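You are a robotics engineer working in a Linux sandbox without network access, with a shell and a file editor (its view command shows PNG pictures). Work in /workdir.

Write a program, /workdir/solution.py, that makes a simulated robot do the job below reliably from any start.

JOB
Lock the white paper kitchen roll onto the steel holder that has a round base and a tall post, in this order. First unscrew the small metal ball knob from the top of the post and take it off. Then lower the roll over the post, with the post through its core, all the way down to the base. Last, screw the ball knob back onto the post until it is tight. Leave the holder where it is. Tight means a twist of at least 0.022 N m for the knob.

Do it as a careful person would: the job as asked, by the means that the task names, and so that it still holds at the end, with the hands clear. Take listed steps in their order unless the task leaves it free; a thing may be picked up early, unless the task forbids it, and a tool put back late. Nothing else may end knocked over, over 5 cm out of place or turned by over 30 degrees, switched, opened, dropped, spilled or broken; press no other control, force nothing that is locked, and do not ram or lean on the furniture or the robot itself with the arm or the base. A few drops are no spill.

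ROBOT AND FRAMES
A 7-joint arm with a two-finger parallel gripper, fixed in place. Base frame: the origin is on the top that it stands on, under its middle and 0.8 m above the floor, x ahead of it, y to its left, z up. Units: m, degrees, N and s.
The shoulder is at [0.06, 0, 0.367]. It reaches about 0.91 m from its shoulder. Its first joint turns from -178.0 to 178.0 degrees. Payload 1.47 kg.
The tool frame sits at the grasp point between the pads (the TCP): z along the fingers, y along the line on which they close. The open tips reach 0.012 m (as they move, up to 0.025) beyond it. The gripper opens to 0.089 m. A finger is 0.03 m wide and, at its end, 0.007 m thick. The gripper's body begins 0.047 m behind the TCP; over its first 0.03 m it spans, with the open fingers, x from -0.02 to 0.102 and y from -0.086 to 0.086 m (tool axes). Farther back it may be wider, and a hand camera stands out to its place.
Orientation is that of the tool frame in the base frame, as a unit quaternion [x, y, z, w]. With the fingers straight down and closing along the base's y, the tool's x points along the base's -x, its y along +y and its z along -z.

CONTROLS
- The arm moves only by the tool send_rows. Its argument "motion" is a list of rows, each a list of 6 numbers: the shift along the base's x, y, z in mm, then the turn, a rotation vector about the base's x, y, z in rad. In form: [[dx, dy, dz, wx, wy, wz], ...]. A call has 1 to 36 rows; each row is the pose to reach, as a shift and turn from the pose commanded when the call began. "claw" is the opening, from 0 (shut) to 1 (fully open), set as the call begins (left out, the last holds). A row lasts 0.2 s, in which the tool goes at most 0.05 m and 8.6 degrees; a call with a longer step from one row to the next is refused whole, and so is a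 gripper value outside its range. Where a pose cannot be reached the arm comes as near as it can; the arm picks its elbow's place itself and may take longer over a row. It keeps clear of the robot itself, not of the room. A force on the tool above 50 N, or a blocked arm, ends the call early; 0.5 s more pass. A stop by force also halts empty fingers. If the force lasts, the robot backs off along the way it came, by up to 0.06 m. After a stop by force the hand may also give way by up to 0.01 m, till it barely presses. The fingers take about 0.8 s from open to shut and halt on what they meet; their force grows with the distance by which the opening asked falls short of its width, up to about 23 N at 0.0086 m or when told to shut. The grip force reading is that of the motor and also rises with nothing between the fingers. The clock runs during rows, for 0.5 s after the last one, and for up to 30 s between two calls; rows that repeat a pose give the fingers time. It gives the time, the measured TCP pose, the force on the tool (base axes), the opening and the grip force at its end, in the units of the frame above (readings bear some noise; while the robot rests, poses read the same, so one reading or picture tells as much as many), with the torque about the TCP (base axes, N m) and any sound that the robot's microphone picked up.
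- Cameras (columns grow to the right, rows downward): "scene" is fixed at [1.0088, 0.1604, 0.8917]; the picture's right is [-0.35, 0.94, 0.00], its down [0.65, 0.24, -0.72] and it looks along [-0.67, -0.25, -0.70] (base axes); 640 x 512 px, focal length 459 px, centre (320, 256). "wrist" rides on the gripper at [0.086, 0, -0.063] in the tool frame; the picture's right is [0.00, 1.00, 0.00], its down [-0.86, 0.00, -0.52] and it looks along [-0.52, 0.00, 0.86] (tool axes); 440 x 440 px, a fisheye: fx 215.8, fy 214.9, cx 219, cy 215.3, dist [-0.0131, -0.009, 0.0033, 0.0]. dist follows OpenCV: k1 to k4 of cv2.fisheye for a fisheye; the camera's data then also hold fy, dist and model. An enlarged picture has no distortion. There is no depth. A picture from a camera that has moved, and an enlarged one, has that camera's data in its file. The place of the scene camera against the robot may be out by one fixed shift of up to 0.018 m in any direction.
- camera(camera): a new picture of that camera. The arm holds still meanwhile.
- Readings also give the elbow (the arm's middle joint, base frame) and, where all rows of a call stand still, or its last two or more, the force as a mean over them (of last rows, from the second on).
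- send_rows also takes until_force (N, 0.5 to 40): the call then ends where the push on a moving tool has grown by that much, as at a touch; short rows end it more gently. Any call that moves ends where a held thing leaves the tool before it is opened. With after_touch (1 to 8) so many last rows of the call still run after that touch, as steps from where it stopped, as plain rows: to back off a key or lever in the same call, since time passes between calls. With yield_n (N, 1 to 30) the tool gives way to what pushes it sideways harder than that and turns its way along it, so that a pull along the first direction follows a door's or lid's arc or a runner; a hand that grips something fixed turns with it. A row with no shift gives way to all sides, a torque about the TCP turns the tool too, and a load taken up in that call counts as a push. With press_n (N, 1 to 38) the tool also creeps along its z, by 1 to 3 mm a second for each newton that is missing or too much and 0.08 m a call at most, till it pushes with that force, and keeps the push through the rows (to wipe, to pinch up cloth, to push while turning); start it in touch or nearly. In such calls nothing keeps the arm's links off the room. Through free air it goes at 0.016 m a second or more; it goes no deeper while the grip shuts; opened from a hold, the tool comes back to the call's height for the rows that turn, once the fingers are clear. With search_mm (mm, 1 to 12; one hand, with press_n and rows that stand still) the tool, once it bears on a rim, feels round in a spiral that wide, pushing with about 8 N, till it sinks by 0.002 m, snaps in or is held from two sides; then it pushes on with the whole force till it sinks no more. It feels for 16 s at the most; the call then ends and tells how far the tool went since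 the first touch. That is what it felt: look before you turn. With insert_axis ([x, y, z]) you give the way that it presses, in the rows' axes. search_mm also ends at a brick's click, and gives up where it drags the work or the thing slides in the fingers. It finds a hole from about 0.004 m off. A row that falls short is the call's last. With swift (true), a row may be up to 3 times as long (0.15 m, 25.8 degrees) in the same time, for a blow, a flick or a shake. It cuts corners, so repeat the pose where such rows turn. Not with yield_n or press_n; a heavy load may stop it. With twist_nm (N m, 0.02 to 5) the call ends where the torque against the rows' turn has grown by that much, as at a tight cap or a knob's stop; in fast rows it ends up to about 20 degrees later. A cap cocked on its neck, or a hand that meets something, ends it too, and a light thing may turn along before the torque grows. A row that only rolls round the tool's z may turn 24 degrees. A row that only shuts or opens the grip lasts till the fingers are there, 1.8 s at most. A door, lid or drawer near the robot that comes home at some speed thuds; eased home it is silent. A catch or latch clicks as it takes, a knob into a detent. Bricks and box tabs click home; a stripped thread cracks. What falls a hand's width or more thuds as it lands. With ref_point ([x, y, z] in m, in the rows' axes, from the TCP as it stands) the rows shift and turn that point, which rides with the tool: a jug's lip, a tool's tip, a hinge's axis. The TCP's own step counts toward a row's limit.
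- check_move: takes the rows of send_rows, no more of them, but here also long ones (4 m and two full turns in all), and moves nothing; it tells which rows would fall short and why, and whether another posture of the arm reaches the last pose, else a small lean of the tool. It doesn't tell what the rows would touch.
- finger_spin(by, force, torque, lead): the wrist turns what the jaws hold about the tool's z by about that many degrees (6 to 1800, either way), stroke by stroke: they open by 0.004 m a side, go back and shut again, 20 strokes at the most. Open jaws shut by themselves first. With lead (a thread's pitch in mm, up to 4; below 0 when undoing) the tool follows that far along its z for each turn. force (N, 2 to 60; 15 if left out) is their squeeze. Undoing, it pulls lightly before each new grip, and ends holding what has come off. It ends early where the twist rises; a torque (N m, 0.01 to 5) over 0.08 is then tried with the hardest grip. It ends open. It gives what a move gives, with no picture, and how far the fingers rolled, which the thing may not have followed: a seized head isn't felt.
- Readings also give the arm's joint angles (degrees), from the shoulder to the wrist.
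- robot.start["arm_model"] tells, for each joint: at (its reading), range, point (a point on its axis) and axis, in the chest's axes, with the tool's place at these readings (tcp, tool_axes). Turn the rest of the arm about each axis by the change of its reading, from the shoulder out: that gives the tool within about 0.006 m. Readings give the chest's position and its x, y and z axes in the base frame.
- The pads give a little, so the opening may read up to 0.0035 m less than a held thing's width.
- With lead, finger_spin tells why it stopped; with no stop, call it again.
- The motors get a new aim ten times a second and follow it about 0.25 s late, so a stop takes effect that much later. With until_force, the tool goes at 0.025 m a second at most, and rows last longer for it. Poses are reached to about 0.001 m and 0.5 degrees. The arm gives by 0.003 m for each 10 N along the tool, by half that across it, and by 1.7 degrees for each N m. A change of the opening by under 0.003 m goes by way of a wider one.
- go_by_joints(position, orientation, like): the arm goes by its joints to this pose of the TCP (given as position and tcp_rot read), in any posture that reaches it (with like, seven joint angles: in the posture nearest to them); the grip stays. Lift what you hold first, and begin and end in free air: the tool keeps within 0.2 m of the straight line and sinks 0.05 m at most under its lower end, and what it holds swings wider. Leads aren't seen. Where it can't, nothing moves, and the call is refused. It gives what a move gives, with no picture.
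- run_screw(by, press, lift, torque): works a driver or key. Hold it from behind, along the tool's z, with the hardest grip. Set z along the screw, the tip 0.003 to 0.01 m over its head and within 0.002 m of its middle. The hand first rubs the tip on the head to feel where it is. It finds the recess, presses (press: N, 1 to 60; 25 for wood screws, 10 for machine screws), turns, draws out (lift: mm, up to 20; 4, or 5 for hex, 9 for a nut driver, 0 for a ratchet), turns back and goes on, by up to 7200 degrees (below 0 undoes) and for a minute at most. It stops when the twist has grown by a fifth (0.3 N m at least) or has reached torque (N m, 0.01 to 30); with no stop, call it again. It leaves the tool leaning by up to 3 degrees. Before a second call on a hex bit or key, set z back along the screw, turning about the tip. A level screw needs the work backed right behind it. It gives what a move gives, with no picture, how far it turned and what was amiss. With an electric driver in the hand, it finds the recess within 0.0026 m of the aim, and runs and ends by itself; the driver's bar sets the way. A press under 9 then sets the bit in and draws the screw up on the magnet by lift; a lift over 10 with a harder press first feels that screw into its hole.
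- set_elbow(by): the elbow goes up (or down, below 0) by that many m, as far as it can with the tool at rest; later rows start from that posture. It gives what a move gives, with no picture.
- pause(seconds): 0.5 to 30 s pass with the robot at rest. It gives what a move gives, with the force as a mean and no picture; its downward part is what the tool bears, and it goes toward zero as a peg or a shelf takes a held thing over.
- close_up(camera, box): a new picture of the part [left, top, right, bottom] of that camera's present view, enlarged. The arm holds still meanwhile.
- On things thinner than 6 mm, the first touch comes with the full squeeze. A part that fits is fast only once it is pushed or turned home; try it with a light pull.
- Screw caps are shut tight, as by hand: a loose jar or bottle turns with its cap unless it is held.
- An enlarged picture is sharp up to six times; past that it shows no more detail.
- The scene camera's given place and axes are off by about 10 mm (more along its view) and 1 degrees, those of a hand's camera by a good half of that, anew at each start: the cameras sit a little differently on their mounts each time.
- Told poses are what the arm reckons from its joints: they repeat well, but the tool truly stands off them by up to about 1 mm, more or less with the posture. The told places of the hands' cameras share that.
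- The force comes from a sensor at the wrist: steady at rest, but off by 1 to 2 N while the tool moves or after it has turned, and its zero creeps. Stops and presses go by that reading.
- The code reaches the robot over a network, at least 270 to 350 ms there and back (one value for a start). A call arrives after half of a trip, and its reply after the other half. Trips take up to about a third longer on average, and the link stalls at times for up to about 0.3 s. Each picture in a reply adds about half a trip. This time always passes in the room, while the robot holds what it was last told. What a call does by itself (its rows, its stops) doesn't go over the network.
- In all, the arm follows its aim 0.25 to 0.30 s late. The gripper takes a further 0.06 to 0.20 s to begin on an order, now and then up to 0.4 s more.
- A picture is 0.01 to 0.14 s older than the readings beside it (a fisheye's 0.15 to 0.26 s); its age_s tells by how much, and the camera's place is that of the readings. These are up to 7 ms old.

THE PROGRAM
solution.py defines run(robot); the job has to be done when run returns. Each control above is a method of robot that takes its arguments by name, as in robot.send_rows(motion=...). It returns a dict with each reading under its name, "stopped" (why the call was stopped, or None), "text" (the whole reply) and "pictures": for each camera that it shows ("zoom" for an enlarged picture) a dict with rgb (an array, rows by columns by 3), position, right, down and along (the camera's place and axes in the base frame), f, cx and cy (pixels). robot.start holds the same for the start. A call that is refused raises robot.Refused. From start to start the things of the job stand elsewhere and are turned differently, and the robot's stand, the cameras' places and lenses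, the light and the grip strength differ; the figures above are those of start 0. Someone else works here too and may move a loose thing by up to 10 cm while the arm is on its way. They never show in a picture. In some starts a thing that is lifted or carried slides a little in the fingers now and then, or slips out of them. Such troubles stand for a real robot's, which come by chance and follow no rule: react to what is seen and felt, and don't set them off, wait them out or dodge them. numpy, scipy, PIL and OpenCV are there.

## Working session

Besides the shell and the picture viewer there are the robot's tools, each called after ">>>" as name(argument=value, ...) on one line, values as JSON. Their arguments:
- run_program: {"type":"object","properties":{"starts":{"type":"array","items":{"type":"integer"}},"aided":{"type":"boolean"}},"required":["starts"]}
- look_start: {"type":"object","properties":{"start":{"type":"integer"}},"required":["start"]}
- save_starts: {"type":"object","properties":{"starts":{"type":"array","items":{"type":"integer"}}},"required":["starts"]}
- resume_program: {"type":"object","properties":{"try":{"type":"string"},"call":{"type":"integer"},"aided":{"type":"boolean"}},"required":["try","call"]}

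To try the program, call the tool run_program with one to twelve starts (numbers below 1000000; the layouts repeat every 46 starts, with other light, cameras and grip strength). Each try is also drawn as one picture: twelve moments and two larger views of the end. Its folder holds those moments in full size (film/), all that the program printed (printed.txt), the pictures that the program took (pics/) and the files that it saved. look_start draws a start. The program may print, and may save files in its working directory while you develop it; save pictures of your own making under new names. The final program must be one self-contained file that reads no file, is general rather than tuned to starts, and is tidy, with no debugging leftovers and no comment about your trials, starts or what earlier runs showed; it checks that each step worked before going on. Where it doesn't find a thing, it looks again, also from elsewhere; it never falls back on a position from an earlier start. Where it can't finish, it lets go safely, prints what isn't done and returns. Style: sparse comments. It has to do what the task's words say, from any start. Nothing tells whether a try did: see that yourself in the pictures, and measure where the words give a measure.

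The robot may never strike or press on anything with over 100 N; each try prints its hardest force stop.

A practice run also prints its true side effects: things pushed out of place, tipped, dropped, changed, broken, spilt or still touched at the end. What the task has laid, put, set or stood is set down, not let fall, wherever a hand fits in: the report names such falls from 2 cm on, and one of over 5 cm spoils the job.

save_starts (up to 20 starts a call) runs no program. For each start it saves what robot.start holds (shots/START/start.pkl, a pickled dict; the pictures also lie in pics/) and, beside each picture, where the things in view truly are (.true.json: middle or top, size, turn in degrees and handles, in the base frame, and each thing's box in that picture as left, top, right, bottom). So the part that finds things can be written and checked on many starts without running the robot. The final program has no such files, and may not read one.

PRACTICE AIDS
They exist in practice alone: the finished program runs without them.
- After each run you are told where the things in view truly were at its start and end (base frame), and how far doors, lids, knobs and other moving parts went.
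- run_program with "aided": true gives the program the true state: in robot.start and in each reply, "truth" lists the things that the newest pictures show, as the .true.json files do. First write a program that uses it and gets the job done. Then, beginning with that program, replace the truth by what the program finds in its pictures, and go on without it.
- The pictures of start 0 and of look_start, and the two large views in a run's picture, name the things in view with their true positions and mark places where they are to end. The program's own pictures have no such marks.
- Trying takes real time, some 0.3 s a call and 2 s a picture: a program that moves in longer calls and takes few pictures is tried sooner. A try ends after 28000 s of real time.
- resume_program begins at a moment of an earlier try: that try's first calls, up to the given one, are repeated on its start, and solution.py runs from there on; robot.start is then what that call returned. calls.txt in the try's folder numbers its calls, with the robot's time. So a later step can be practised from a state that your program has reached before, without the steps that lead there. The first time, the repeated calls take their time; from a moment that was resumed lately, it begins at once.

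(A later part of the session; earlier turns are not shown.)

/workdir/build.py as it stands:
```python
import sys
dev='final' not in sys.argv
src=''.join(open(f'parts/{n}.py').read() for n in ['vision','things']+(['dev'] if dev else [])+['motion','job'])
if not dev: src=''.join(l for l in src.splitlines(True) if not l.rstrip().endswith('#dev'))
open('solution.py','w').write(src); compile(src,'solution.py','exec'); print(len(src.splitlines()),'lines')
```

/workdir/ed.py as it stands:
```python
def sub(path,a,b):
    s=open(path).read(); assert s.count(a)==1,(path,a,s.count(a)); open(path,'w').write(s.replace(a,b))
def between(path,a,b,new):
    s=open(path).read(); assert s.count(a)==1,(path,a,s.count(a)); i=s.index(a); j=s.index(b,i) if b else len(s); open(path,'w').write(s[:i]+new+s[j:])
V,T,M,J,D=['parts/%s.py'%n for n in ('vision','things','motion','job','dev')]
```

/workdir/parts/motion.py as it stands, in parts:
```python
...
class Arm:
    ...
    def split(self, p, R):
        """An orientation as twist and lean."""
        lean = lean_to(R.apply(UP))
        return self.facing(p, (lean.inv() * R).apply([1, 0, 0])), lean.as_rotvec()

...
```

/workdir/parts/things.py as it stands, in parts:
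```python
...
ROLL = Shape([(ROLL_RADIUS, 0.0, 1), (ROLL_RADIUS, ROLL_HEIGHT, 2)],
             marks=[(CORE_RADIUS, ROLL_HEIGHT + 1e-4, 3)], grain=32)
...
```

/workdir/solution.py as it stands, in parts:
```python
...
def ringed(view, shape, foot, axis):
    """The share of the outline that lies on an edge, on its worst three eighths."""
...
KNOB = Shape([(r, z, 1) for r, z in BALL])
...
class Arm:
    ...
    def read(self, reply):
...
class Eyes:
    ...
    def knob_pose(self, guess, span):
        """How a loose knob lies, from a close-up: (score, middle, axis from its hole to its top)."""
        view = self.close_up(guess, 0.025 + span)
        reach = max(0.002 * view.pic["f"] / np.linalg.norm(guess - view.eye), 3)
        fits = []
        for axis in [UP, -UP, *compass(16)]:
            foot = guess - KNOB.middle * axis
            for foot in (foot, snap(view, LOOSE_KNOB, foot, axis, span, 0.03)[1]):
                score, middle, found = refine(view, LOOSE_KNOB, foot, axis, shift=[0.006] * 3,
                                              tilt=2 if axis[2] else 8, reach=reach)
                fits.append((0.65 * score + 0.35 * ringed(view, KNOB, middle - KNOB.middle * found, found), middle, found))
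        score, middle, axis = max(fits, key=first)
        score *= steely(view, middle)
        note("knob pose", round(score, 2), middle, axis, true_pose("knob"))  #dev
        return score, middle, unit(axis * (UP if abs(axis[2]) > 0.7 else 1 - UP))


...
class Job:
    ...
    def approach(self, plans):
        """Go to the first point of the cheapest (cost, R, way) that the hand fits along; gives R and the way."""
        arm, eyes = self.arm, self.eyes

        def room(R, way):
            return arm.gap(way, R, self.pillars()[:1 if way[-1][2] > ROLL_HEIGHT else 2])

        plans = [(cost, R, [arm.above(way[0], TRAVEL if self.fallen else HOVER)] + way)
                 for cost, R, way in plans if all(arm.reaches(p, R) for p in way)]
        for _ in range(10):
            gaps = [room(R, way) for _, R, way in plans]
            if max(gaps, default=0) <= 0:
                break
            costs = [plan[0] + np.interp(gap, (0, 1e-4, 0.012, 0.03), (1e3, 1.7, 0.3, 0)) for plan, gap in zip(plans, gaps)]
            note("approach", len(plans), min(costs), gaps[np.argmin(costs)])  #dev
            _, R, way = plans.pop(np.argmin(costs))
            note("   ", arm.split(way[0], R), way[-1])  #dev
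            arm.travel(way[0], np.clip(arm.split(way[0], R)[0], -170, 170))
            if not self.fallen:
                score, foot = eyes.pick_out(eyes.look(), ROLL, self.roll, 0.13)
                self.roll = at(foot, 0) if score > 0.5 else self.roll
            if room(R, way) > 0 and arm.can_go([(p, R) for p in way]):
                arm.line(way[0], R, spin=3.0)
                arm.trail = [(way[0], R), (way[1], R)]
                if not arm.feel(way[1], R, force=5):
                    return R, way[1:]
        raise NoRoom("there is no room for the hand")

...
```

>>> run_program(starts=[2,4], aided=true)

```text
start 2: the program ran to its end; ended at 458 s after 173 calls; force stops 0; side effects: roll stand roll is still touched; picture: runs/039_start2/film.png
truly, at the start (base frame, m): kitchen roll stand middle [0.294, -0.013, 0.138], turned -112.0 degrees; kitchen roll middle [0.641, -0.096, 0.113], turned -179.0 degrees; knob middle [0.294, -0.013, 0.275], turned -112.0 degrees
truly, at the end (base frame, m): kitchen roll stand middle [0.294, -0.013, 0.138], turned -112.0 degrees; kitchen roll middle [0.54, 0.099, 0.132], turned 130.0 degrees; knob middle [0.294, -0.013, 0.275], turned -112.0 degrees; lettuce leaf middle [0.499, 0.239, 0.025], its own corners [[0.466, 0.195, 0.024], [0.519, 0.19, 0.022], [0.546, 0.276, 0.036], [0.46, 0.269, 0.03]], 100% lying open; lettuce leaf middle [0.496, 0.237, 0.021], its own corners [[0.444, 0.212, 0.019], [0.528, 0.186, 0.021], [0.523, 0.278, 0.027], [0.448, 0.276, 0.023]], 100% lying open; tomato slice middle [0.394, 0.21, 0.022]; bun top middle [0.612, 0.24, 0.031]; bamboo board middle [0.429, 0.277, 0.01], turned 5.0 degrees; bun bottom middle [0.268, 0.219, 0.028]; bun top middle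 [0.595, 0.369, 0.03]; tomato slice middle [0.38, 0.345, 0.022]; bun bottom middle [0.266, 0.322, 0.028]
truly, parts that move: drip tray slides from 0 (shut) to 85 (open) mm: 0 at the start, 0 to 0 on the way, 0 at the end
found [0.4221 0.089  0.0516] [ 0.9981 -0.0602 -0.0137] ([0.423, 0.089, 0.051], 90, 86.0)
  not held [0.2806 0.1393 0.0706]
found [0.422  0.0883 0.0511] [ 0.9982 -0.0597  0.0066] ([0.423, 0.089, 0.051], 90, 86.0)
trouble the roll slipped out of the fingers
no hold
found [0.5617 0.0891 0.05  ] [0.9934 0.1133 0.02  ] ([0.563, 0.09, 0.05], 90, -85.0)
  not held [0.4195 0.1285 0.0643]
found [0.5667 0.0894 0.051 ] [0.9963 0.0852 0.0087] ([0.568, 0.089, 0.05], 90, -85.0)
  not held [0.5572 0.0697 0.2997]
found [0.5418 0.0987 0.    ] [0. 0. 1.] ([0.543, 0.099, 0.113], 180, 129.0)
  held (array([-0.0001,  0.03  ,  0.2248]), array([ 0.011 ,  0.0061, -0.9999])) 0.0304 (array([-0.0001,  0.0317,  0.1163]), 180) [5.8, 3.3, 6.0, 126.9, -0.4, 49.6, -90.0]

start 4: the program ran to its end; ended at 384 s after 150 calls; force stops 0; side effects: roll stand roll is still touched; picture: runs/039_start4/film.png
truly, at the start (base frame, m): kitchen roll stand middle [0.231, -0.045, 0.138], turned -121.0 degrees; kitchen roll middle [0.426, 0.015, 0.113], turned -141.0 degrees; knob middle [0.231, -0.045, 0.275], turned -121.0 degrees
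truly, at the end (base frame, m): kitchen roll stand middle [0.231, -0.045, 0.138], turned -121.0 degrees; kitchen roll middle [0.465, 0.081, 0.184], turned 31.0 degrees; knob middle [0.231, -0.045, 0.275], turned -121.0 degrees; lettuce leaf middle [0.499, 0.239, 0.025], its own corners [[0.466, 0.195, 0.024], [0.519, 0.19, 0.022], [0.546, 0.275, 0.036], [0.46, 0.269, 0.03]], 100% lying open; lettuce leaf middle [0.496, 0.237, 0.021], its own corners [[0.444, 0.212, 0.019], [0.528, 0.186, 0.021], [0.523, 0.278, 0.027], [0.449, 0.276, 0.023]], 100% lying open; tomato slice middle [0.394, 0.21, 0.022]; bun top middle [0.612, 0.24, 0.031]; bamboo board middle [0.43, 0.276, 0.01], turned 5.0 degrees; bun bottom middle [0.268, 0.218, 0.028]; tomato slice middle [0.38, 0.345, 0.022]; bun top middle [0.595, 0.369, 0.03]; bun bottom middle [0.266, 0.322, 0.028]
truly, parts that move: drip tray slides from 0 (shut) to 85 (open) mm: 0 at the start, 0 to 0 on the way, 0 at the end
found [0.3564 0.0491 0.0502] [ 0.9925 -0.1219 -0.0114] ([0.357, 0.047, 0.05], 90, 83.0)
  not held [0.3695 0.0605 0.2976]
found [0.3822 0.0226 0.    ] [0. 0. 1.] ([0.384, 0.026, 0.113], 180, 2.0)
  held (array([0.0001, 0.0309, 0.225 ]), array([ 0.0089,  0.0041, -1.    ])) 0.0303 (array([0.    , 0.0322, 0.1164]), 180) [29.8, -32.9, -25.1, 157.9, -16.7, 53.9, -76.6]
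found [0.4199 0.051  0.0505] [ 0.9996 -0.0267 -0.0038] ([0.421, 0.05, 0.05], 90, -92.0)
  not held [0.4173 0.059  0.2774]
found [0.5138 0.0581 0.    ] [0. 0. 1.] ([0.515, 0.058, 0.113], 0, -159.0)
  held (array([0.0014, 0.032 , 0.227 ]), array([-0.0014,  0.0032, -1.    ])) 0.0314 (array([-0.0001,  0.0327,  0.1156]), 0) [22.3, -2.2, -14.9, 133.2, -0.7, 49.3, -89.7]
found [0.522  0.0816 0.0508] [0.9997 0.0153 0.0166] ([0.523, 0.081, 0.05], 90, 91.0)
  held (array([-0.0003,  0.0318,  0.2341]), array([ 0.0026, -0.0023, -1.    ])) 0.0296 (array([-0.0005,  0.0315,  0.124 ]), 179) [2.8, -5.5, 11.7, 126.2, 1.0, 59.4, 40.2]
```

```bash
cd /workdir && grep -n -B8 -A3 -m1 Traceback runs/039_start2/log.txt | cut -c1-200; grep -E "stand at|raised|fallen near" runs/039_start*/log.txt | cut -c1-200
```

```text
104-  . 170.9 [0.5552, 0.0319, 0.0727] J [-12, 64, 14, 67, 4, 93, -158] F [0.1, -0.1, -0.1] T 0.0 op 0.0655    
105-  . 172.2 [0.5563, 0.0315, 0.0726] J [-12, 64, 14, 65, 4, 94, -159] F [0.1, -0.1, 0.1] T 0.0 op 0.0655    
106-  . 175.4 [0.529, 0.0376, 0.0613] J [-13, 59, 14, 77, 4, 86, -158] F [0.0, 0.0, 0.0] T -0.01 op 0.0655    
107-check every row is in reach
108-  . 178.8 [0.5286, 0.0374, 0.0614] J [-13, 59, 14, 78, 4, 86, -158] F [0.11, -0.73, 0.05] T 0.17 op 0.0319    
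109-  . 186.7 [0.3843, 0.0479, 0.2498] J [-124, 53, 121, 161, -46, 46, -127] F [-0.3, -0.3, -1.3] T 0.01 op 0.0276    
110-stand at [0.4726 0.0839 0.    ] False ([0.335, 0.1, 0.135], 152, 47.0)
111-  . 192.4 [0.4154, 0.0659, 0.2471] J [-128, 24, 151, 157, -61, 48, -53] F [0.0, -0.6, 0.0] T 0.04 op 0.0 stopped in row 25: the held thing left the tool; the command   [('stand', [0.294, -0.013, 0
112:Traceback (most recent call last):
113-  File "solution.py", line 1536, in run
114-    held=job.pick_fallen_roll(place,axis,tried) if job.fallen else job.pick_roll()
115-         ~~~~~~~~~~~~~~~~~~~~^^^^^^^^^^^^^^^^^^
runs/039_start2/log.txt:fallen near 0.4372 [0.431  0.0891 0.0554] [-0.998   0.0638  0.0021] yaw 10 corner 1 ([0.423, 0.089, 0.051], 90, 86.0)
runs/039_start2/log.txt:fallen near 0.7681 [0.4227 0.0873 0.0555] [ 0.9978 -0.0666  0.0029] yaw 20 corner 1 ([0.423, 0.089, 0.051], 90, 86.0)
runs/039_start2/log.txt:stand at [0.4726 0.0839 0.    ] False ([0.335, 0.1, 0.135], 152, 47.0)
runs/039_start2/log.txt:fallen near 0.5873 [0.4225 0.0765 0.0554] [-0.9925  0.1218  0.0042] yaw 10 corner 1 ([0.423, 0.076, 0.051], 90, 83.0)
runs/039_start2/log.txt:stand at [0.4225 0.0765 0.    ] False ([0.521, 0.06, 0.146], 36, 115.0)
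runs/039_start2/log.txt:raised ([0.421, 0.073, 0.129], 4, 55.0)
runs/039_start2/log.txt:fallen near 0.6901 [0.5611 0.0914 0.0534] [-0.9957 -0.0927  0.    ] yaw 20 corner 0 ([0.563, 0.09, 0.05], 90, -85.0)
runs/039_start2/log.txt:fallen near 0.6676 [0.5673 0.0903 0.0539] [-0.9958 -0.0913  0.0055] yaw 0 corner 1 ([0.568, 0.089, 0.05], 90, -85.0)
runs/039_start2/log.txt:stand at [0.5175 0.0857 0.    ] False ([0.651, 0.114, 0.128], 152, -139.0)
runs/039_start2/log.txt:raised ([0.531, 0.096, 0.125], 173, 133.0)
runs/039_start4/log.txt:fallen near 0.7565 [0.3573 0.0476 0.0535] [ 0.9919 -0.1271  0.0035] yaw 0 corner 1 ([0.357, 0.047, 0.05], 90, 83.0)
runs/039_start4/log.txt:stand at [0.4069 0.0412 0.    ] False ([0.266, 0.046, 0.132], 149, 88.0)
runs/039_start4/log.txt:raised ([0.397, 0.03, 0.127], 173, 10.0)
runs/039_start4/log.txt:fallen near 0.6778 [0.4209 0.0497 0.0536] [ 0.9991 -0.0418  0.0021] yaw 20 corner 1 ([0.421, 0.05, 0.05], 90, -92.0)
runs/039_start4/log.txt:stand at [0.4709 0.0477 0.    ] False ([0.326, 0.074, 0.151], 37, -94.0)
runs/039_start4/log.txt:raised ([0.491, 0.052, 0.129], 12, -159.0)
runs/039_start4/log.txt:fallen near 0.5486 [0.5216 0.082  0.0527] [-0.9999 -0.0158  0.0032] yaw 20 corner 0 ([0.523, 0.081, 0.05], 90, 91.0)
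```

```bash
cd /workdir && cat > /tmp/e2.py <<'EOF'
from ed import *
s=open(V).read()
if not s.startswith('"""'):
    open(V,'w').write('''"""Lock a kitchen roll onto its holder: unscrew the knob, lower the roll over the post, screw the knob on tight.

Things are found by fitting their outlines to the pictures. What slips out of the fingers is found and taken up again.
"""
'''+s)
sub(J,'''            costs = [plan[0] + np.interp(gap, (0, 1e-4, 0.012, 0.03), (1e3, 1.7, 0.3, 0)) for plan, gap in zip(plans, gaps)]
''','''            costs = np.interp(gaps, (0, 1e-4, 0.012, 0.03), (1e3, 1.7, 0.3, 0)) + [plan[0] for plan in plans]
''')
sub(M,'''                fits.append((0.65 * score + 0.35 * ringed(view, KNOB, middle - KNOB.middle * found, found), middle, found))
''','''                score = 0.65 * score + 0.35 * ringed(view, KNOB, middle - KNOB.middle * found, found)
                fits.append((score, middle, found))
''')
EOF
python3 /tmp/e2.py; python3 build.py final; awk 'length>120{print FILENAME":"FNR": "length}' solution.py; grep -n -E "note|TRUTH|dev_" solution.py; python3 -m pyflakes solution.py 2>&1 | head
```

```text
1436 lines
python3.13: No module named pyflakes
```

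>>> run_program(starts=[53,55,56,57,58,59], aided=false)

```text
start 53: the program ran to its end; ended at 1650 s after 612 calls; force stops 0; side effects: none; picture: runs/040_start53/film.png
truly, at the start (base frame, m): kitchen roll stand middle [0.251, 0.032, 0.138], turned 71.0 degrees; kitchen roll middle [0.742, 0.027, 0.113], turned 134.0 degrees; knob middle [0.251, 0.032, 0.275], turned 72.0 degrees
truly, at the end (base frame, m): kitchen roll stand middle [0.251, 0.031, 0.138], turned 71.0 degrees; kitchen roll middle [0.249, 0.038, 0.125], turned 47.0 degrees; knob middle [0.251, 0.031, 0.275], turned -168.0 degrees; bun bottom middle [0.268, 0.268, 0.028]
truly, parts that move: drip tray slides from 0 (shut) to 85 (open) mm: 0 at the start, 0 to 0 on the way, 0 at the end; griddle dial turns from 0 (shut) to 240 (open) degrees: 0 at the start, 0 to 0 on the way, 0 at the end
Looking for the knob: the knob slipped out of the fingers.
Looking for the knob: the knob slipped out of the fingers.
Looking for the knob: the knob slipped out of the fingers.
Looking for the knob: the knob slipped out of the fingers.
Looking for the knob: the knob slipped out of the fingers.
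Done: the roll is on the holder and the knob is tight.

start 55: the program ran to its end; ended at 594 s after 145 calls; force stops 0; side effects: none; picture: runs/040_start55/film.png
truly, at the start (base frame, m): kitchen roll stand middle [0.445, 0.016, 0.138], turned -73.0 degrees; kitchen roll middle [0.778, 0.067, 0.113], turned -142.0 degrees; knob middle [0.445, 0.016, 0.275], turned -73.0 degrees
truly, at the end (base frame, m): kitchen roll stand middle [0.445, 0.016, 0.138], turned -72.0 degrees; kitchen roll middle [0.436, 0.012, 0.125], turned -147.0 degrees; knob middle [0.445, 0.016, 0.275], turned -130.0 degrees
Done: the roll is on the holder and the knob is tight.

start 56: the program ran to its end; ended at 612 s after 144 calls; force stops 0; side effects: none; picture: runs/040_start56/film.png
truly, at the start (base frame, m): kitchen roll stand middle [0.363, 0.056, 0.138], turned 79.0 degrees; kitchen roll middle [0.628, -0.031, 0.113], turned -122.0 degrees; knob middle [0.363, 0.056, 0.275], turned 79.0 degrees
truly, at the end (base frame, m): kitchen roll stand middle [0.363, 0.056, 0.138], turned 75.0 degrees; kitchen roll middle [0.357, 0.054, 0.125], turned -115.0 degrees; knob middle [0.363, 0.056, 0.275], turned -73.0 degrees; tomato slice middle [0.394, 0.26, 0.022]; bun bottom middle [0.268, 0.268, 0.028]
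Done: the roll is on the holder and the knob is tight.

start 57: the program ran to its end; ended at 842 s after 240 calls; force stops 0; side effects: none; picture: runs/040_start57/film.png
truly, at the start (base frame, m): kitchen roll stand middle [0.366, 0.008, 0.138], turned -15.0 degrees; kitchen roll middle [0.869, 0.049, 0.113], turned -66.0 degrees; knob middle [0.366, 0.008, 0.275], turned -15.0 degrees
truly, at the end (base frame, m): kitchen roll stand middle [0.365, 0.007, 0.138], turned -26.0 degrees; kitchen roll middle [0.357, 0.007, 0.125], turned -76.0 degrees; knob middle [0.365, 0.007, 0.275], turned -114.0 degrees
truly, parts that move: tomato ketchup bottle flip lid turns from 0 (shut) to 150 (open) degrees: -0 at the start, -0 to -0 on the way, -0 at the end
Looking for the knob: the knob slipped out of the fingers.
Looking for the knob: the knob slipped out of the fingers.
Done: the roll is on the holder and the knob is tight.

start 58: the program ran to its end; ended at 585 s after 151 calls; force stops 0; side effects: none; picture: runs/040_start58/film.png
truly, at the start (base frame, m): kitchen roll stand middle [0.397, -0.043, 0.138], turned 151.0 degrees; kitchen roll middle [0.572, 0.022, 0.113], turned -85.0 degrees; knob middle [0.397, -0.043, 0.275], turned 151.0 degrees
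truly, at the end (base frame, m): kitchen roll stand middle [0.396, -0.044, 0.138], turned 145.0 degrees; kitchen roll middle [0.387, -0.046, 0.125], turned -103.0 degrees; knob middle [0.396, -0.044, 0.275], turned 136.0 degrees
Done: the roll is on the holder and the knob is tight.

start 59: the program ran to its end; ended at 631 s after 153 calls; force stops 0; side effects: none; picture: runs/040_start59/film.png
truly, at the start (base frame, m): kitchen roll stand middle [0.3, -0.022, 0.138], turned 1.0 degrees; kitchen roll middle [0.776, -0.044, 0.113], turned 26.0 degrees; knob middle [0.3, -0.022, 0.275], turned 1.0 degrees
truly, at the end (base frame, m): kitchen roll stand middle [0.3, -0.023, 0.138], turned 1.0 degrees; kitchen roll middle [0.303, -0.016, 0.125], turned -65.0 degrees; knob middle [0.3, -0.023, 0.275], turned -121.0 degrees; bun bottom middle [0.268, 0.218, 0.028]
Done: the roll is on the holder and the knob is tight.
```

```bash
cd /workdir && cp solution.py old/solution_040_final.py && cp -r parts old/parts_040 && awk '{print}' runs/040_start53/calls.txt | cut -c1-110 | sed -n '1,5p' && cat sm.sh
```

```text
1 1.9 s send_rows
2 2.3 s camera
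3 7.3 s go_by_joints
4 7.7 s camera
5 13.4 s send_rows
#!/bin/bash
# short story of a run
grep -E "^(STEP|LOST|TEST|knob pose|knob err|fallen|turn in|approach|touched|twist stop|blocked|left to|roll on|turns|mount|check would|base off|on post|held knob|by_joints)|Trouble:" runs/$1/log.txt | cut -c1-${2:-150}
```

View /workdir/runs/040_start53/film.png

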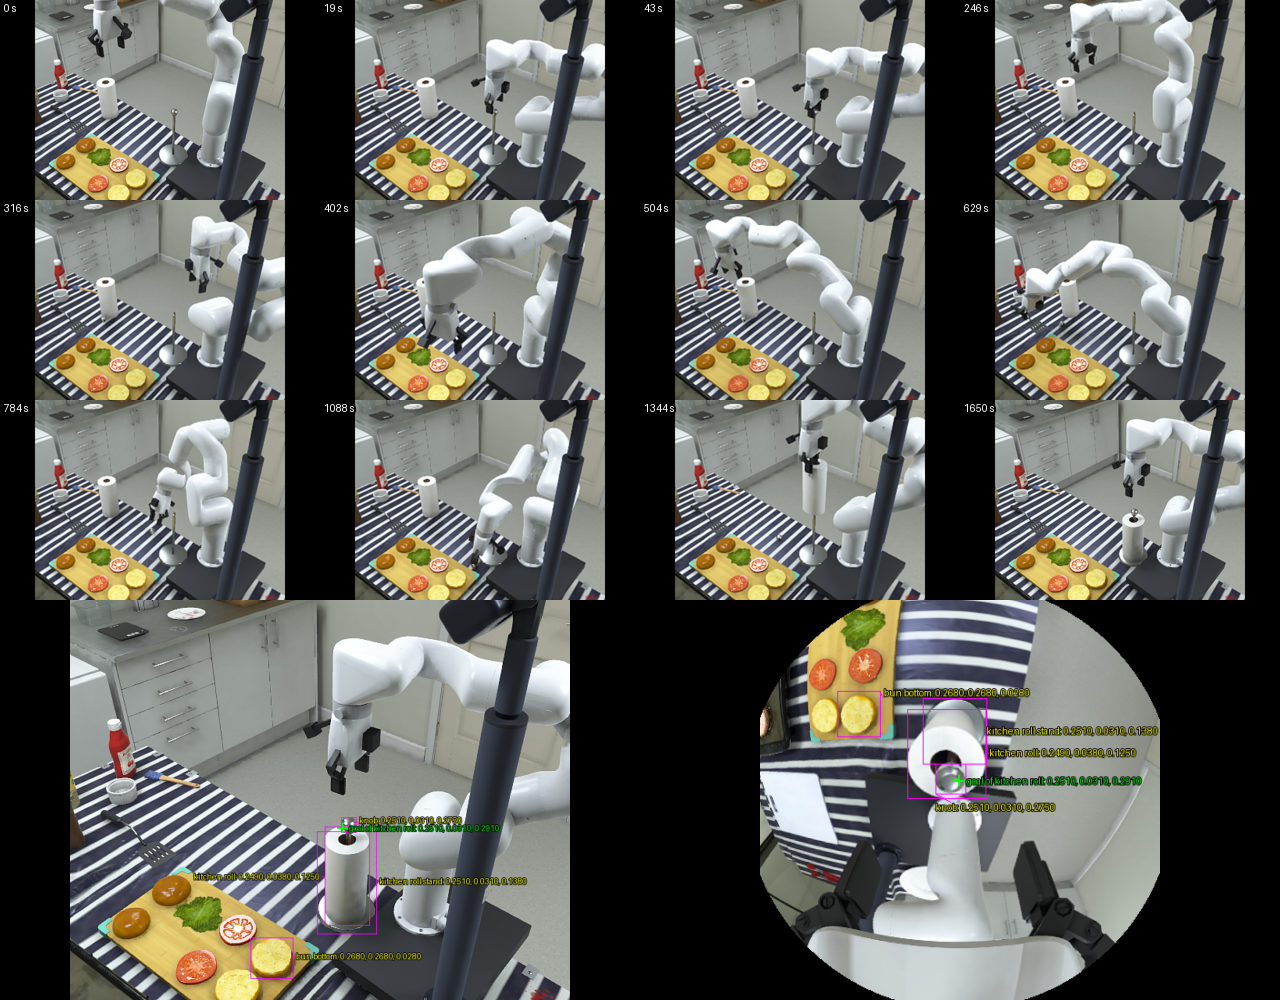

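```bash
cd /workdir && python3 build.py
```

```text
1518 lines
```

>>> run_program(starts=[53,15,21,60,52,80], aided=true)

```text
start 53: the program ran to its end; ended at 603 s after 144 calls; force stops 0; side effects: none; picture: runs/041_start53/film.png
truly, at the start (base frame, m): kitchen roll stand middle [0.251, 0.032, 0.138], turned 71.0 degrees; kitchen roll middle [0.742, 0.027, 0.113], turned 134.0 degrees; knob middle [0.251, 0.032, 0.275], turned 72.0 degrees
truly, at the end (base frame, m): kitchen roll stand middle [0.252, 0.031, 0.138], turned 69.0 degrees; kitchen roll middle [0.252, 0.039, 0.125], turned 49.0 degrees; knob middle [0.252, 0.031, 0.275], turned -72.0 degrees; bun bottom middle [0.268, 0.268, 0.028]
Done: the roll is on the holder and the knob is tight.

start 15: the program ran to its end; ended at 750 s after 164 calls; force stops 0; side effects: none; picture: runs/041_start15/film.png
truly, at the start (base frame, m): kitchen roll stand middle [0.227, -0.012, 0.138], turned -123.0 degrees; kitchen roll middle [0.729, 0.01, 0.113], turned 81.0 degrees; knob middle [0.227, -0.012, 0.275], turned -123.0 degrees
truly, at the end (base frame, m): kitchen roll stand middle [0.225, -0.012, 0.138], turned -130.0 degrees; kitchen roll middle [0.226, -0.007, 0.125], turned -15.0 degrees; knob middle [0.225, -0.012, 0.275], turned 177.0 degrees
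Looking for the knob: the knob slipped out of the fingers.
Done: the roll is on the holder and the knob is tight.

start 21: the program ran to its end; ended at 696 s after 162 calls; force stops 0; side effects: none; picture: runs/041_start21/film.png
truly, at the start (base frame, m): kitchen roll stand middle [0.063, -0.257, 0.138], turned 70.0 degrees; kitchen roll middle [0.09, 0.313, 0.113], turned 68.0 degrees; knob middle [0.063, -0.257, 0.275], turned 70.0 degrees
truly, at the end (base frame, m): kitchen roll stand middle [0.061, -0.257, 0.138], turned 66.0 degrees; kitchen roll middle [0.07, -0.255, 0.125], turned 149.0 degrees; knob middle [0.061, -0.257, 0.275], turned 152.0 degrees
truly, parts that move: dial turns from 0 (shut) to 355 (open) degrees: 0 at the start, 0 to 0 on the way, 0 at the end
Looking for the knob: the knob slipped out of the fingers.
Done: the roll is on the holder and the knob is tight.

start 60: the program ran to its end; ended at 633 s after 142 calls; force stops 0; side effects: none; picture: runs/041_start60/film.png
truly, at the start (base frame, m): kitchen roll stand middle [0.001, -0.29, 0.138], turned 114.0 degrees; kitchen roll middle [0.083, 0.348, 0.113], turned 66.0 degrees; knob middle [0.001, -0.29, 0.275], turned 114.0 degrees
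truly, at the end (base frame, m): kitchen roll stand middle [0.001, -0.289, 0.138], turned 107.0 degrees; kitchen roll middle [0.001, -0.281, 0.125], turned -129.0 degrees; knob middle [0.001, -0.289, 0.275], turned -78.0 degrees; bun bottom middle [-0.218, -0.182, 0.028]
truly, parts that move: tomato ketchup bottle flip lid turns from 0 (shut) to 150 (open) degrees: -0 at the start, -0 to -0 on the way, -0 at the end; dial turns from 0 (shut) to 355 (open) degrees: 0 at the start, 0 to 0 on the way, 0 at the end
Done: the roll is on the holder and the knob is tight.

start 52: the program ran to its end; ended at 658 s after 138 calls; force stops 0; side effects: none; picture: runs/041_start52/film.png
truly, at the start (base frame, m): kitchen roll stand middle [0.149, -0.18, 0.138], turned 63.0 degrees; kitchen roll middle [0.47, -0.444, 0.113], turned -126.0 degrees; knob middle [0.149, -0.18, 0.275], turned 63.0 degrees
truly, at the end (base frame, m): kitchen roll stand middle [0.148, -0.182, 0.138], turned 62.0 degrees; kitchen roll middle [0.153, -0.179, 0.125], turned 121.0 degrees; knob middle [0.148, -0.182, 0.275], turned -72.0 degrees
Done: the roll is on the holder and the knob is tight.

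start 80: the program ran to its end; ended at 724 s after 185 calls; force stops 0; side effects: none; picture: runs/041_start80/film.png
truly, at the start (base frame, m): kitchen roll stand middle [-0.011, 0.424, 0.138], turned -42.0 degrees; kitchen roll middle [0.083, -0.215, 0.113], turned 109.0 degrees
truly, at the end (base frame, m): kitchen roll stand middle [-0.01, 0.425, 0.138], turned -49.0 degrees; kitchen roll middle [-0.013, 0.418, 0.125], turned 6.0 degrees; knob middle [-0.01, 0.425, 0.275], turned 38.0 degrees
truly, parts that move: tomato ketchup bottle flip lid turns from 0 (shut) to 150 (open) degrees: -0 at the start, -0 to -0 on the way, -0 at the end; drip tray slides from 0 (shut) to 85 (open) mm: 0 at the start, 0 to 0 on the way, 0 at the end
Looking for the knob: the knob slipped out of the fingers.
Looking for the knob: the knob slipped out of the fingers.
Done: the roll is on the holder and the knob is tight.
```

```bash
cd /workdir && for s in 15 21 80; do echo == $s; ./sm.sh 041_start$s 130; done
```

```text
== 15
STEP finding the holder and the roll
mount [ 0.0061 -0.0029 -0.004   0.0035  0.0095  0.0009] post [ 0.2268 -0.0121  0.    ] worst 1.0826 err [-0.0002 -0.0001]
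STEP taking the knob off
on post 0.263 [0.0002 0.0002 0.    ] [-0.0001  0.    ]
turns 2170.0
approach 55 -1.9819 0.0915
LOST [0.4873 0.0644 0.    ]
knob pose 0.77 [0.4835 0.0631 0.002 ] [0.0308 0.0089 0.9995] ([0.487, 0.065, 0.013], 0, 149.0)
approach 55 0.0 0.0955
knob pose 0.69 [0.4848 0.0641 0.0111] [ 0.0097 -0.0073  0.9999] ([0.487, 0.065, 0.013], 0, 149.0)
knob err [-0.0013 -0.0007 -0.0005] True
STEP lowering the roll over the post
base off [ 0.0015 -0.0013  0.    ]
left to fall 0.0215
roll on? 0.7433 [0.0016 0.0055 0.0146]
STEP screwing the knob back on tight
knob pose 0.75 [0.4836 0.0632 0.0021] [0.0306 0.0141 0.9994] ([0.487, 0.065, 0.013], 0, 149.0)
approach 55 0.0 0.0844
knob pose 0.71 [0.4846 0.0642 0.011 ] [ 0.0153 -0.0015  0.9999] ([0.487, 0.065, 0.013], 0, 149.0)
knob err [-0.0014 -0.0006 -0.0005] True
held knob [-0.001   0.      0.0268] true (array([ 0.    , -0.0003,  0.0268]), 0)
touched at 0.2698
on post 0.269 [-0.0005  0.      0.    ] [-0.0009 -0.0003]
twist stop -39.6314
twist stop -37.8876
on post 0.263 [-0.0012  0.      0.    ] [ 0.0003 -0.0003]
== 21
STEP finding the holder and the roll
mount [-0.0034 -0.0012 -0.0021  0.0099 -0.0055  0.0006] post [ 0.0626 -0.257   0.    ] worst 1.0884 err [-0.0004 -0.    ]
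STEP taking the knob off
on post 0.263 [-0. -0.  0.] [-0.0005 -0.0001]
turns 2221.0
approach 35 -1.4631 0.1124
STEP lowering the roll over the post
base off [0.0005 0.0004 0.    ]
left to fall 0.0133
roll on? 0.8409 [0.0084 0.0003 0.0151]
STEP screwing the knob back on tight
knob pose 0.83 [ 0.0629 -0.6265  0.0039] [-0.0234  0.0157  0.9996] ([0.064, -0.628, 0.013], 0, 113.0)
knob pose 0.53 [ 0.1476 -0.6242  0.0151] [-0.0024 -0.9996 -0.0296] ([0.064, -0.628, 0.013], 0, 113.0)
approach 46 0.0 0.1168
knob pose 0.86 [ 0.0632 -0.6282  0.0118] [-0.0022  0.0003  1.    ] ([0.064, -0.628, 0.013], 0, 113.0)
knob err [-0.0008 -0.0006 -0.0005] True
LOST [ 0.0632 -0.6278  0.    ]
knob pose 0.79 [ 0.0667 -0.6228 -0.0031] [-0.007  -0.0015  1.    ] ([0.068, -0.626, 0.013], 0, 111.0)
knob pose 0.6 [ 0.1477 -0.6237  0.0157] [-0.0234 -0.9937 -0.1092] ([0.068, -0.626, 0.013], 0, 111.0)
approach 46 0.0 0.116
knob pose 0.88 [ 0.0673 -0.6258  0.0123] [ 0.0004 -0.0027  1.    ] ([0.068, -0.626, 0.013], 0, 111.0)
knob err [-0.0007  0.0001 -0.0005] True
held knob [0.0009 0.0002 0.0278] true (array([0.0006, 0.0002, 0.0288]), 0)
touched at 0.2708
on post 0.2705 [ 0.0004 -0.0005  0.    ] [-0.0003 -0.0003]
twist stop 58.1553
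twist stop 63.3524
on post 0.263 [-0.0019 -0.0002  0.    ] [-0.0005  0.    ]
== 80
STEP finding the holder and the roll
mount [-0.0025 -0.0016  0.0039  0.0016 -0.0056  0.0007] post [-0.0111  0.4241  0.    ] worst 1.1659 err [-0.0001  0.0001]
by_joints refused [ 0.074  -0.2299  0.4   ] 0
STEP taking the knob off
on post 0.263 [ 0.0001 -0.0001  0.    ] [ 0.0001 -0.    ]
turns 2310.0
approach 29 -1.29 0.0779
LOST [0.1089 0.6317 0.    ]
knob pose 0.82 [ 0.0944  0.6138 -0.0112] [0.0271 0.0038 0.9996] ([0.098, 0.619, 0.013], 0, -32.0)
approach 46 0.0 0.0672
knob pose 0.82 [0.0977 0.6176 0.0108] [-0.0012  0.0534  0.9986] ([0.098, 0.619, 0.013], 0, -32.0)
knob err [-0.0003 -0.0003 -0.0005] True
STEP lowering the roll over the post
by_joints refused [ 0.0822 -0.2121  0.4   ] 0
base off [-0.0018  0.0002  0.    ]
left to fall 0.021
roll on? 0.7987 [-0.0044 -0.0072  0.0148]
STEP screwing the knob back on tight
knob pose 0.82 [0.0957 0.6155 0.002 ] [0.014  0.0184 0.9997] ([0.097, 0.618, 0.013], 0, -33.0)
approach 46 0.0 0.0493
knob pose 0.79 [0.0973 0.6165 0.0105] [0.0046 0.0624 0.998 ] ([0.097, 0.618, 0.013], 0, -33.0)
knob err [ 0.0004 -0.0003 -0.0005] True
LOST [0.0968 0.6166 0.    ]
knob pose 0.82 [ 0.0961  0.6141 -0.0075] [0.0181 0.0075 0.9998] ([0.098, 0.618, 0.013], 0, -59.0)
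knob pose 0.0 [-0.0242  0.4564 -0.0327] [-0.0641 -0.9762  0.207 ] ([0.098, 0.618, 0.013], 0, -59.0)
approach 46 0.0 0.0609
knob pose 0.78 [0.0982 0.6165 0.0103] [0.0045 0.0619 0.9981] ([0.098, 0.618, 0.013], 0, -59.0)
knob err [ 0.0002 -0.0001 -0.0005] True
held knob [ 0.0001 -0.0001  0.0258] true (array([0.0006, 0.0002, 0.0257]), 0)
touched at 0.2751
touched after search at 0.2748
held knob [-0.0001  0.0001  0.0255] true (array([0.0007, 0.0002, 0.0254]), 2)
touched at 0.2702
on post 0.2691 [-0.0007 -0.0004  0.    ] [-0.0002 -0.0005]
twist stop -32.4086
twist stop -29.4951
on post 0.263 [0.0002 0.0009 0.    ] [-0.0004 -0.0001]
```

```bash
cd /workdir && grep -h "left to fall" runs/0{24,25,30,32,41}*/log.txt | awk '{printf "%s ",$4}'; echo; for s in 15 80 53; do grep -B7 -A3 "left to fall" runs/041_start$s/log.txt | cut -c1-330; echo; done; python3 - <<'EOF'
import re,glob
for f in sorted(glob.glob('runs/0[234]*/log.txt')):
    t=open(f).read()
    if 'STEP lowering' not in t: continue
    a,b=t.split('STEP taking')[0],t.split('STEP lowering')[1]
    p=re.findall(r'pick_out ROLL \[.*?\] (\S+) \[(.*?)\]',a); q=re.findall(r'pick_out ROLL \[.*?\] (\S+) \[(.*?)\]',b)
    if p and q:
        u=[float(x) for x in p[-1][1].split()]; v=[float(x) for x in q[0][1].split()]
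        d=((u[0]-v[0])**2+(u[1]-v[1])**2)**.5
        if d>0.012: print(f,round(d,3),p[-1][0],q[0][0])
EOF
```

```text
0.0166 0.0034 0.0239 0.0163 0.0171 0.0156 0.0153 0.0155 0.0181 0.0188 0.0161 0.0163 0.0164 0.0165 0.0168 0.0131 0.0159 0.0181 0.0167 0.0149 0.0149 0.0154 0.0215 0.0133 0.0146 0.0147 0.0233 0.021 
base off [ 0.0015 -0.0013  0.    ]
  . 431.4 [0.2283, 0.022, 0.518] J [-9, -55, 7, 125, 5, 109, 0] F [0.6, 0.7, -1.9] T 0.01 op 0.0303    
  . 435.9 [0.2285, 0.021, 0.4833] J [-9, -58, 8, 133, 5, 105, 0] F [-0.2, -0.2, -1.6] T -0.01 op 0.0303    
  . 442.8 [0.228, 0.0213, 0.3353] J [-6, -69, 10, 161, 8, 88, 1] F [0.0, 0.2, -1.5] T 0.01 op 0.0303    
  . 444.8 [0.2281, 0.0256, 0.32] J [-5, -70, 11, 164, 9, 86, 1] F [0.4, 0.0, -1.5] T 0.0 op 0.0303    
  . 447.7 [0.228, 0.0253, 0.2755] J [-3, -71, 13, 172, 10, 79, 1] F [-0.1, -1.3, -1.6] T 0.0 op 0.0303    
  . 450.2 [0.2273, 0.0254, 0.2687] J [-3, -71, 13, 173, 11, 78, 1] F [0.1, -0.3, -1.6] T -0.02 op 0.0303 stopped in row 8: the force on the tool changed by as much a   [('stand', [0.227, -0.012, 0.138], 0, -123.0), ('roll', [0.226, -0.008, 0.145], 0, -9.0), ('knob', [0.487, 0.065, 0.013], 0, 149.0)]
left to fall 0.0215
  . 451.6 [0.2278, 0.0256, 0.2692] J [-3, -71, 13, 172, 11, 78, 1] F [-0.8, -2.2, -2.2] T -0.05 op 0.0303    
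  . 454.0 [0.2283, 0.0285, 0.2697] J [-3, -71, 14, 172, 11, 78, 2] F [0.2, 0.19, -0.17] T -0.01 op 0.0381    
  . 456.7 [0.2276, 0.0285, 0.3304] J [-4, -70, 11, 162, 8, 87, 1] F [0.2, 0.1, -0.5] T -0.02 op 0.0381    

base off [-0.0018  0.0002  0.    ]
  . 356.4 [-0.0061, 0.3914, 0.5115] J [90, -14, 8, 101, 2, 93, -92] F [3.5, -4.3, -1.5] T 0.0 op 0.0312    
  . 360.9 [-0.0054, 0.3903, 0.4763] J [90, -16, 8, 108, 2, 87, -92] F [-0.3, 0.1, -1.6] T -0.01 op 0.0312    
  . 367.8 [-0.006, 0.3902, 0.3283] J [92, -14, 7, 131, 3, 63, -92] F [-0.3, -0.1, -1.7] T 0.01 op 0.0304    
  . 369.7 [-0.0057, 0.3863, 0.3136] J [92, -14, 8, 134, 2, 60, -92] F [-0.4, 2.0, -1.9] T 0.01 op 0.03    
  . 372.6 [-0.005, 0.3867, 0.2691] J [91, -11, 8, 139, 2, 52, -92] F [0.0, 3.0, -0.5] T -0.01 op 0.03    
  . 375.0 [-0.0053, 0.3864, 0.2616] J [91, -10, 8, 139, 2, 51, -92] F [-0.5, 2.9, -2.5] T 0.0 op 0.03 stopped in row 8: the force on the tool changed by as much a   [('stand', [-0.011, 0.424, 0.138], 0, -42.0), ('roll', [-0.011, 0.418, 0.142], 0, 15.0), ('knob', [0.097, 0.618, 0.013], 0, -33.0)]
left to fall 0.021
  . 376.3 [-0.0047, 0.3857, 0.2622] J [91, -10, 8, 139, 2, 51, -92] F [-1.3, 2.9, -2.9] T 0.04 op 0.03    
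  . 378.6 [-0.0038, 0.3827, 0.263] J [91, -11, 8, 139, 2, 52, -92] F [-0.27, 0.04, -0.34] T 0.0 op 0.0376    
  . 381.5 [-0.0038, 0.3823, 0.3305] J [90, -16, 8, 132, 3, 64, -92] F [-0.2, -0.1, -0.9] T 0.0 op 0.0376    

base off [-0.0005  0.0006  0.    ]
  . 299.3 [0.2461, 0.0629, 0.5127] J [0, -51, 8, 125, 6, 106, -2] F [-0.1, 0.1, -1.4] T 0.02 op 0.0311    
  . 303.8 [0.2467, 0.063, 0.4765] J [0, -54, 9, 132, 7, 101, -2] F [0.1, -0.1, -1.3] T 0.0 op 0.0311    
  . 310.7 [0.2464, 0.0631, 0.3294] J [3, -62, 12, 160, 10, 82, -2] F [0.2, 0.1, -1.8] T -0.02 op 0.0311    
  . 312.6 [0.2447, 0.0662, 0.313] J [4, -62, 12, 162, 11, 80, -2] F [-0.3, -0.2, -1.5] T 0.0 op 0.0311    
  . 315.5 [0.2447, 0.0672, 0.2691] J [5, -62, 15, 170, 14, 72, -2] F [-0.1, -0.1, -1.7] T 0.01 op 0.0311    
  . 319.1 [0.2446, 0.0674, 0.2555] J [5, -62, 16, 172, 14, 69, -2] F [0.1, -0.1, -1.4] T 0.0 op 0.0311 stopped in row 14: the force on the tool changed by as much    [('stand', [0.252, 0.031, 0.138], 0, 70.0), ('roll', [0.251, 0.035, 0.139], 0, 50.0), ('knob', [0.528, 0.066, 0.013], 0, -117.0)]
left to fall 0.0147
  . 320.4 [0.2447, 0.0675, 0.2562] J [5, -62, 16, 172, 14, 69, -2] F [-0.2, -0.3, -1.2] T 0.0 op 0.0311    
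  . 322.7 [0.2441, 0.0701, 0.2566] J [6, -62, 16, 171, 14, 69, -2] F [0.37, -0.53, 0.13] T 0.0 op 0.0389    
  . 325.8 [0.2435, 0.0703, 0.3299] J [4, -63, 12, 160, 11, 82, -2] F [0.0, -0.3, -0.2] T -0.01 op 0.0384    
```

>>> run_program(starts=[109,110,111,114,115,116,117,119,120,121,122,123], aided=true)

```text
start 109: the program ran to its end; ended at 714 s after 187 calls; force stops 0; side effects: none; picture: runs/042_start109/film.png
truly, at the start (base frame, m): kitchen roll stand middle [0.286, -0.005, 0.138], turned 79.0 degrees; kitchen roll middle [0.834, 0.093, 0.113], turned -139.0 degrees; knob middle [0.286, -0.005, 0.275], turned 79.0 degrees
truly, at the end (base frame, m): kitchen roll stand middle [0.284, -0.007, 0.138], turned 77.0 degrees; kitchen roll middle [0.284, 0.001, 0.125], turned 118.0 degrees; knob middle [0.284, -0.007, 0.275], turned -50.0 degrees
truly, parts that move: tomato ketchup bottle flip lid turns from 0 (shut) to 150 (open) degrees: -0 at the start, -0 to -0 on the way, -0 at the end
Looking for the knob: the knob slipped out of the fingers.
Looking for the knob: the knob slipped out of the fingers.
Done: the roll is on the holder and the knob is tight.

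start 110: the program ran to its end; ended at 967 s after 402 calls; force stops 0; side effects: roll stand/cap tipped; roll stand/cap on the floor; picture: runs/042_start110/film.png
truly, at the start (base frame, m): kitchen roll stand middle [0.014, -0.231, 0.138], turned 110.0 degrees; kitchen roll middle [0.084, -0.668, 0.113], turned -100.0 degrees; knob middle [0.014, -0.231, 0.275], turned 110.0 degrees
truly, at the end (base frame, m): kitchen roll stand middle [0.014, -0.231, 0.138], turned 110.0 degrees; kitchen roll middle [0.023, -0.231, 0.125], turned 160.0 degrees; bun top middle [0.29, -0.613, 0.031]; bun top middle [0.419, -0.595, 0.03]; lettuce leaf middle [0.288, -0.5, 0.025], its own corners [[0.245, -0.467, 0.024], [0.24, -0.52, 0.022], [0.325, -0.546, 0.037], [0.318, -0.461, 0.03]], 100% lying open; lettuce leaf middle [0.287, -0.496, 0.021], its own corners [[0.262, -0.445, 0.019], [0.236, -0.529, 0.021], [0.328, -0.524, 0.027], [0.326, -0.449, 0.023]], 100% lying open; bamboo board middle [0.326, -0.43, 0.01], turned -85.0 degrees; tomato slice middle [0.26, -0.394, 0.022]; tomato slice middle [0.395, -0.38, 0.022]
truly, parts that move: drip tray slides from 0 (shut) to 85 (open) mm: 0 at the start, 0 to 0 on the way, 0 at the end
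Looking for the knob: the knob slipped out of the fingers.
Looking for the knob: the knob slipped out of the fingers.
Looking for the knob: the knob slipped out of the fingers.
Looking for the knob: the knob slipped out of the fingers.
Not done: screwing the knob back on tight (the knob was not found or could not be gripped).

start 111: the program ran to its end; ended at 598 s after 146 calls; force stops 0; side effects: none; picture: runs/042_start111/film.png
truly, at the start (base frame, m): kitchen roll stand middle [0.341, 0.058, 0.138], turned 73.0 degrees; kitchen roll middle [0.553, -0.031, 0.113], turned -63.0 degrees; knob middle [0.341, 0.058, 0.275], turned 73.0 degrees
truly, at the end (base frame, m): kitchen roll stand middle [0.339, 0.057, 0.138], turned 68.0 degrees; kitchen roll middle [0.331, 0.052, 0.125], turned -55.0 degrees; knob middle [0.339, 0.057, 0.275], turned -74.0 degrees; tomato slice middle [0.394, 0.26, 0.022]; bun bottom middle [0.268, 0.268, 0.028]
Done: the roll is on the holder and the knob is tight.

start 114: the program ran to its end; ended at 644 s after 161 calls; force stops 0; side effects: none; picture: runs/042_start114/film.png
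truly, at the start (base frame, m): kitchen roll stand middle [0.388, 0.06, 0.138], turned 175.0 degrees; kitchen roll middle [0.685, 0.044, 0.113], turned 167.0 degrees; knob middle [0.388, 0.06, 0.275], turned 175.0 degrees
truly, at the end (base frame, m): kitchen roll stand middle [0.388, 0.057, 0.138], turned 174.0 degrees; kitchen roll middle [0.381, 0.056, 0.125], turned 163.0 degrees; knob middle [0.388, 0.057, 0.275], turned -75.0 degrees; tomato slice middle [0.344, 0.26, 0.022]; lettuce leaf middle [0.45, 0.288, 0.025], its own corners [[0.417, 0.245, 0.024], [0.47, 0.24, 0.022], [0.496, 0.325, 0.037], [0.411, 0.318, 0.03]], 100% lying open; lettuce leaf middle [0.446, 0.287, 0.021], its own corners [[0.395, 0.262, 0.019], [0.479, 0.236, 0.021], [0.474, 0.328, 0.027], [0.399, 0.326, 0.023]], 100% lying open
Looking for the roll: the roll slipped out of the fingers.
Done: the roll is on the holder and the knob is tight.

start 115: the program ran to its end; ended at 678 s after 168 calls; force stops 0; side effects: none; picture: runs/042_start115/film.png
truly, at the start (base frame, m): kitchen roll stand middle [0.488, -0.044, 0.138], turned 103.0 degrees; kitchen roll middle [0.773, 0.1, 0.113], turned -118.0 degrees; knob middle [0.488, -0.044, 0.275], turned 103.0 degrees
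truly, at the end (base frame, m): kitchen roll stand middle [0.487, -0.045, 0.138], turned 102.0 degrees; kitchen roll middle [0.478, -0.046, 0.125], turned -130.0 degrees; knob middle [0.487, -0.045, 0.275], turned 43.0 degrees
Looking for the knob: the knob slipped out of the fingers.
Done: the roll is on the holder and the knob is tight.

start 116: the program ran to its end; ended at 631 s after 148 calls; force stops 0; side effects: none; picture: runs/042_start116/film.png
truly, at the start (base frame, m): kitchen roll stand middle [0.336, 0.024, 0.138], turned -176.0 degrees; kitchen roll middle [0.555, -0.034, 0.113], turned 142.0 degrees; knob middle [0.336, 0.024, 0.275], turned -176.0 degrees
truly, at the end (base frame, m): kitchen roll stand middle [0.336, 0.023, 0.138], turned 177.0 degrees; kitchen roll middle [0.328, 0.022, 0.125], turned 143.0 degrees; knob middle [0.336, 0.023, 0.275], turned 42.0 degrees; tomato slice middle [0.344, 0.26, 0.022]
Done: the roll is on the holder and the knob is tight.

start 117: the program ran to its end; ended at 781 s after 152 calls; force stops 0; side effects: none; picture: runs/042_start117/film.png
truly, at the start (base frame, m): kitchen roll stand middle [0.051, -0.209, 0.138], turned -97.0 degrees; kitchen roll middle [0.018, -0.425, 0.113], turned -156.0 degrees; knob middle [0.051, -0.209, 0.275], turned -97.0 degrees
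truly, at the end (base frame, m): kitchen roll stand middle [0.051, -0.209, 0.138], turned -98.0 degrees; kitchen roll middle [0.058, -0.211, 0.125], turned 119.0 degrees; knob middle [0.051, -0.209, 0.275], turned 17.0 degrees; bun bottom middle [0.268, -0.268, 0.028]
Done: the roll is on the holder and the knob is tight.

start 119: the program ran to its end; ended at 684 s after 192 calls; force stops 0; side effects: none; picture: runs/042_start119/film.png
truly, at the start (base frame, m): kitchen roll stand middle [0.43, -0.05, 0.138], turned -178.0 degrees; kitchen roll middle [0.688, -0.052, 0.113], turned 26.0 degrees; knob middle [0.43, -0.05, 0.275], turned -179.0 degrees
truly, at the end (base frame, m): kitchen roll stand middle [0.43, -0.051, 0.138], turned 177.0 degrees; kitchen roll middle [0.422, -0.05, 0.125], turned 18.0 degrees; knob middle [0.43, -0.051, 0.275], turned 154.0 degrees
Looking for the knob: the knob slipped out of the fingers.
Looking for the roll: the roll slipped out of the fingers.
Looking for the roll: the roll slipped out of the fingers.
Done: the roll is on the holder and the knob is tight.

start 120: the program ran to its end; ended at 648 s after 150 calls; force stops 0; side effects: none; picture: runs/042_start120/film.png
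truly, at the start (base frame, m): kitchen roll stand middle [0.382, -0.039, 0.138], turned 67.0 degrees; kitchen roll middle [0.825, 0.018, 0.113], turned 54.0 degrees; knob middle [0.382, -0.039, 0.275], turned 67.0 degrees
truly, at the end (base frame, m): kitchen roll stand middle [0.379, -0.039, 0.138], turned 61.0 degrees; kitchen roll middle [0.372, -0.038, 0.125], turned 40.0 degrees; knob middle [0.379, -0.039, 0.275], turned -67.0 degrees
truly, parts that move: tomato ketchup bottle flip lid turns from 0 (shut) to 150 (open) degrees: -0 at the start, -0 to -0 on the way, -0 at the end
Done: the roll is on the holder and the knob is tight.

start 121: the program ran to its end; ended at 648 s after 147 calls; force stops 0; side effects: none; picture: runs/042_start121/film.png
truly, at the start (base frame, m): kitchen roll stand middle [0.286, -0.03, 0.138], turned -73.0 degrees; kitchen roll middle [0.846, -0.092, 0.113], turned 48.0 degrees; knob middle [0.286, -0.03, 0.275], turned -73.0 degrees
truly, at the end (base frame, m): kitchen roll stand middle [0.286, -0.031, 0.138], turned -74.0 degrees; kitchen roll middle [0.285, -0.023, 0.125], turned -38.0 degrees; knob middle [0.286, -0.031, 0.275], turned 164.0 degrees; bun bottom middle [0.268, 0.218, 0.028]
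Done: the roll is on the holder and the knob is tight.

start 122: the program ran to its end; ended at 601 s after 148 calls; force stops 0; side effects: none; picture: runs/042_start122/film.png
truly, at the start (base frame, m): kitchen roll stand middle [0.425, -0.017, 0.138], turned 70.0 degrees; kitchen roll middle [0.739, -0.036, 0.113], turned -89.0 degrees; knob middle [0.425, -0.017, 0.275], turned 69.0 degrees
truly, at the end (base frame, m): kitchen roll stand middle [0.425, -0.017, 0.138], turned 69.0 degrees; kitchen roll middle [0.415, -0.022, 0.125], turned -93.0 degrees; knob middle [0.425, -0.017, 0.275], turned -61.0 degrees
Done: the roll is on the holder and the knob is tight.

start 123: the program ran to its end; ended at 594 s after 139 calls; force stops 0; side effects: none; picture: runs/042_start123/film.png
truly, at the start (base frame, m): kitchen roll stand middle [0.537, 0.032, 0.138], turned -109.0 degrees; kitchen roll middle [0.847, -0.055, 0.113], turned 151.0 degrees
truly, at the end (base frame, m): kitchen roll stand middle [0.537, 0.032, 0.138], turned -109.0 degrees; kitchen roll middle [0.528, 0.027, 0.125], turned 153.0 degrees; knob middle [0.537, 0.032, 0.275], turned -76.0 degrees
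Done: the roll is on the holder and the knob is tight.
```

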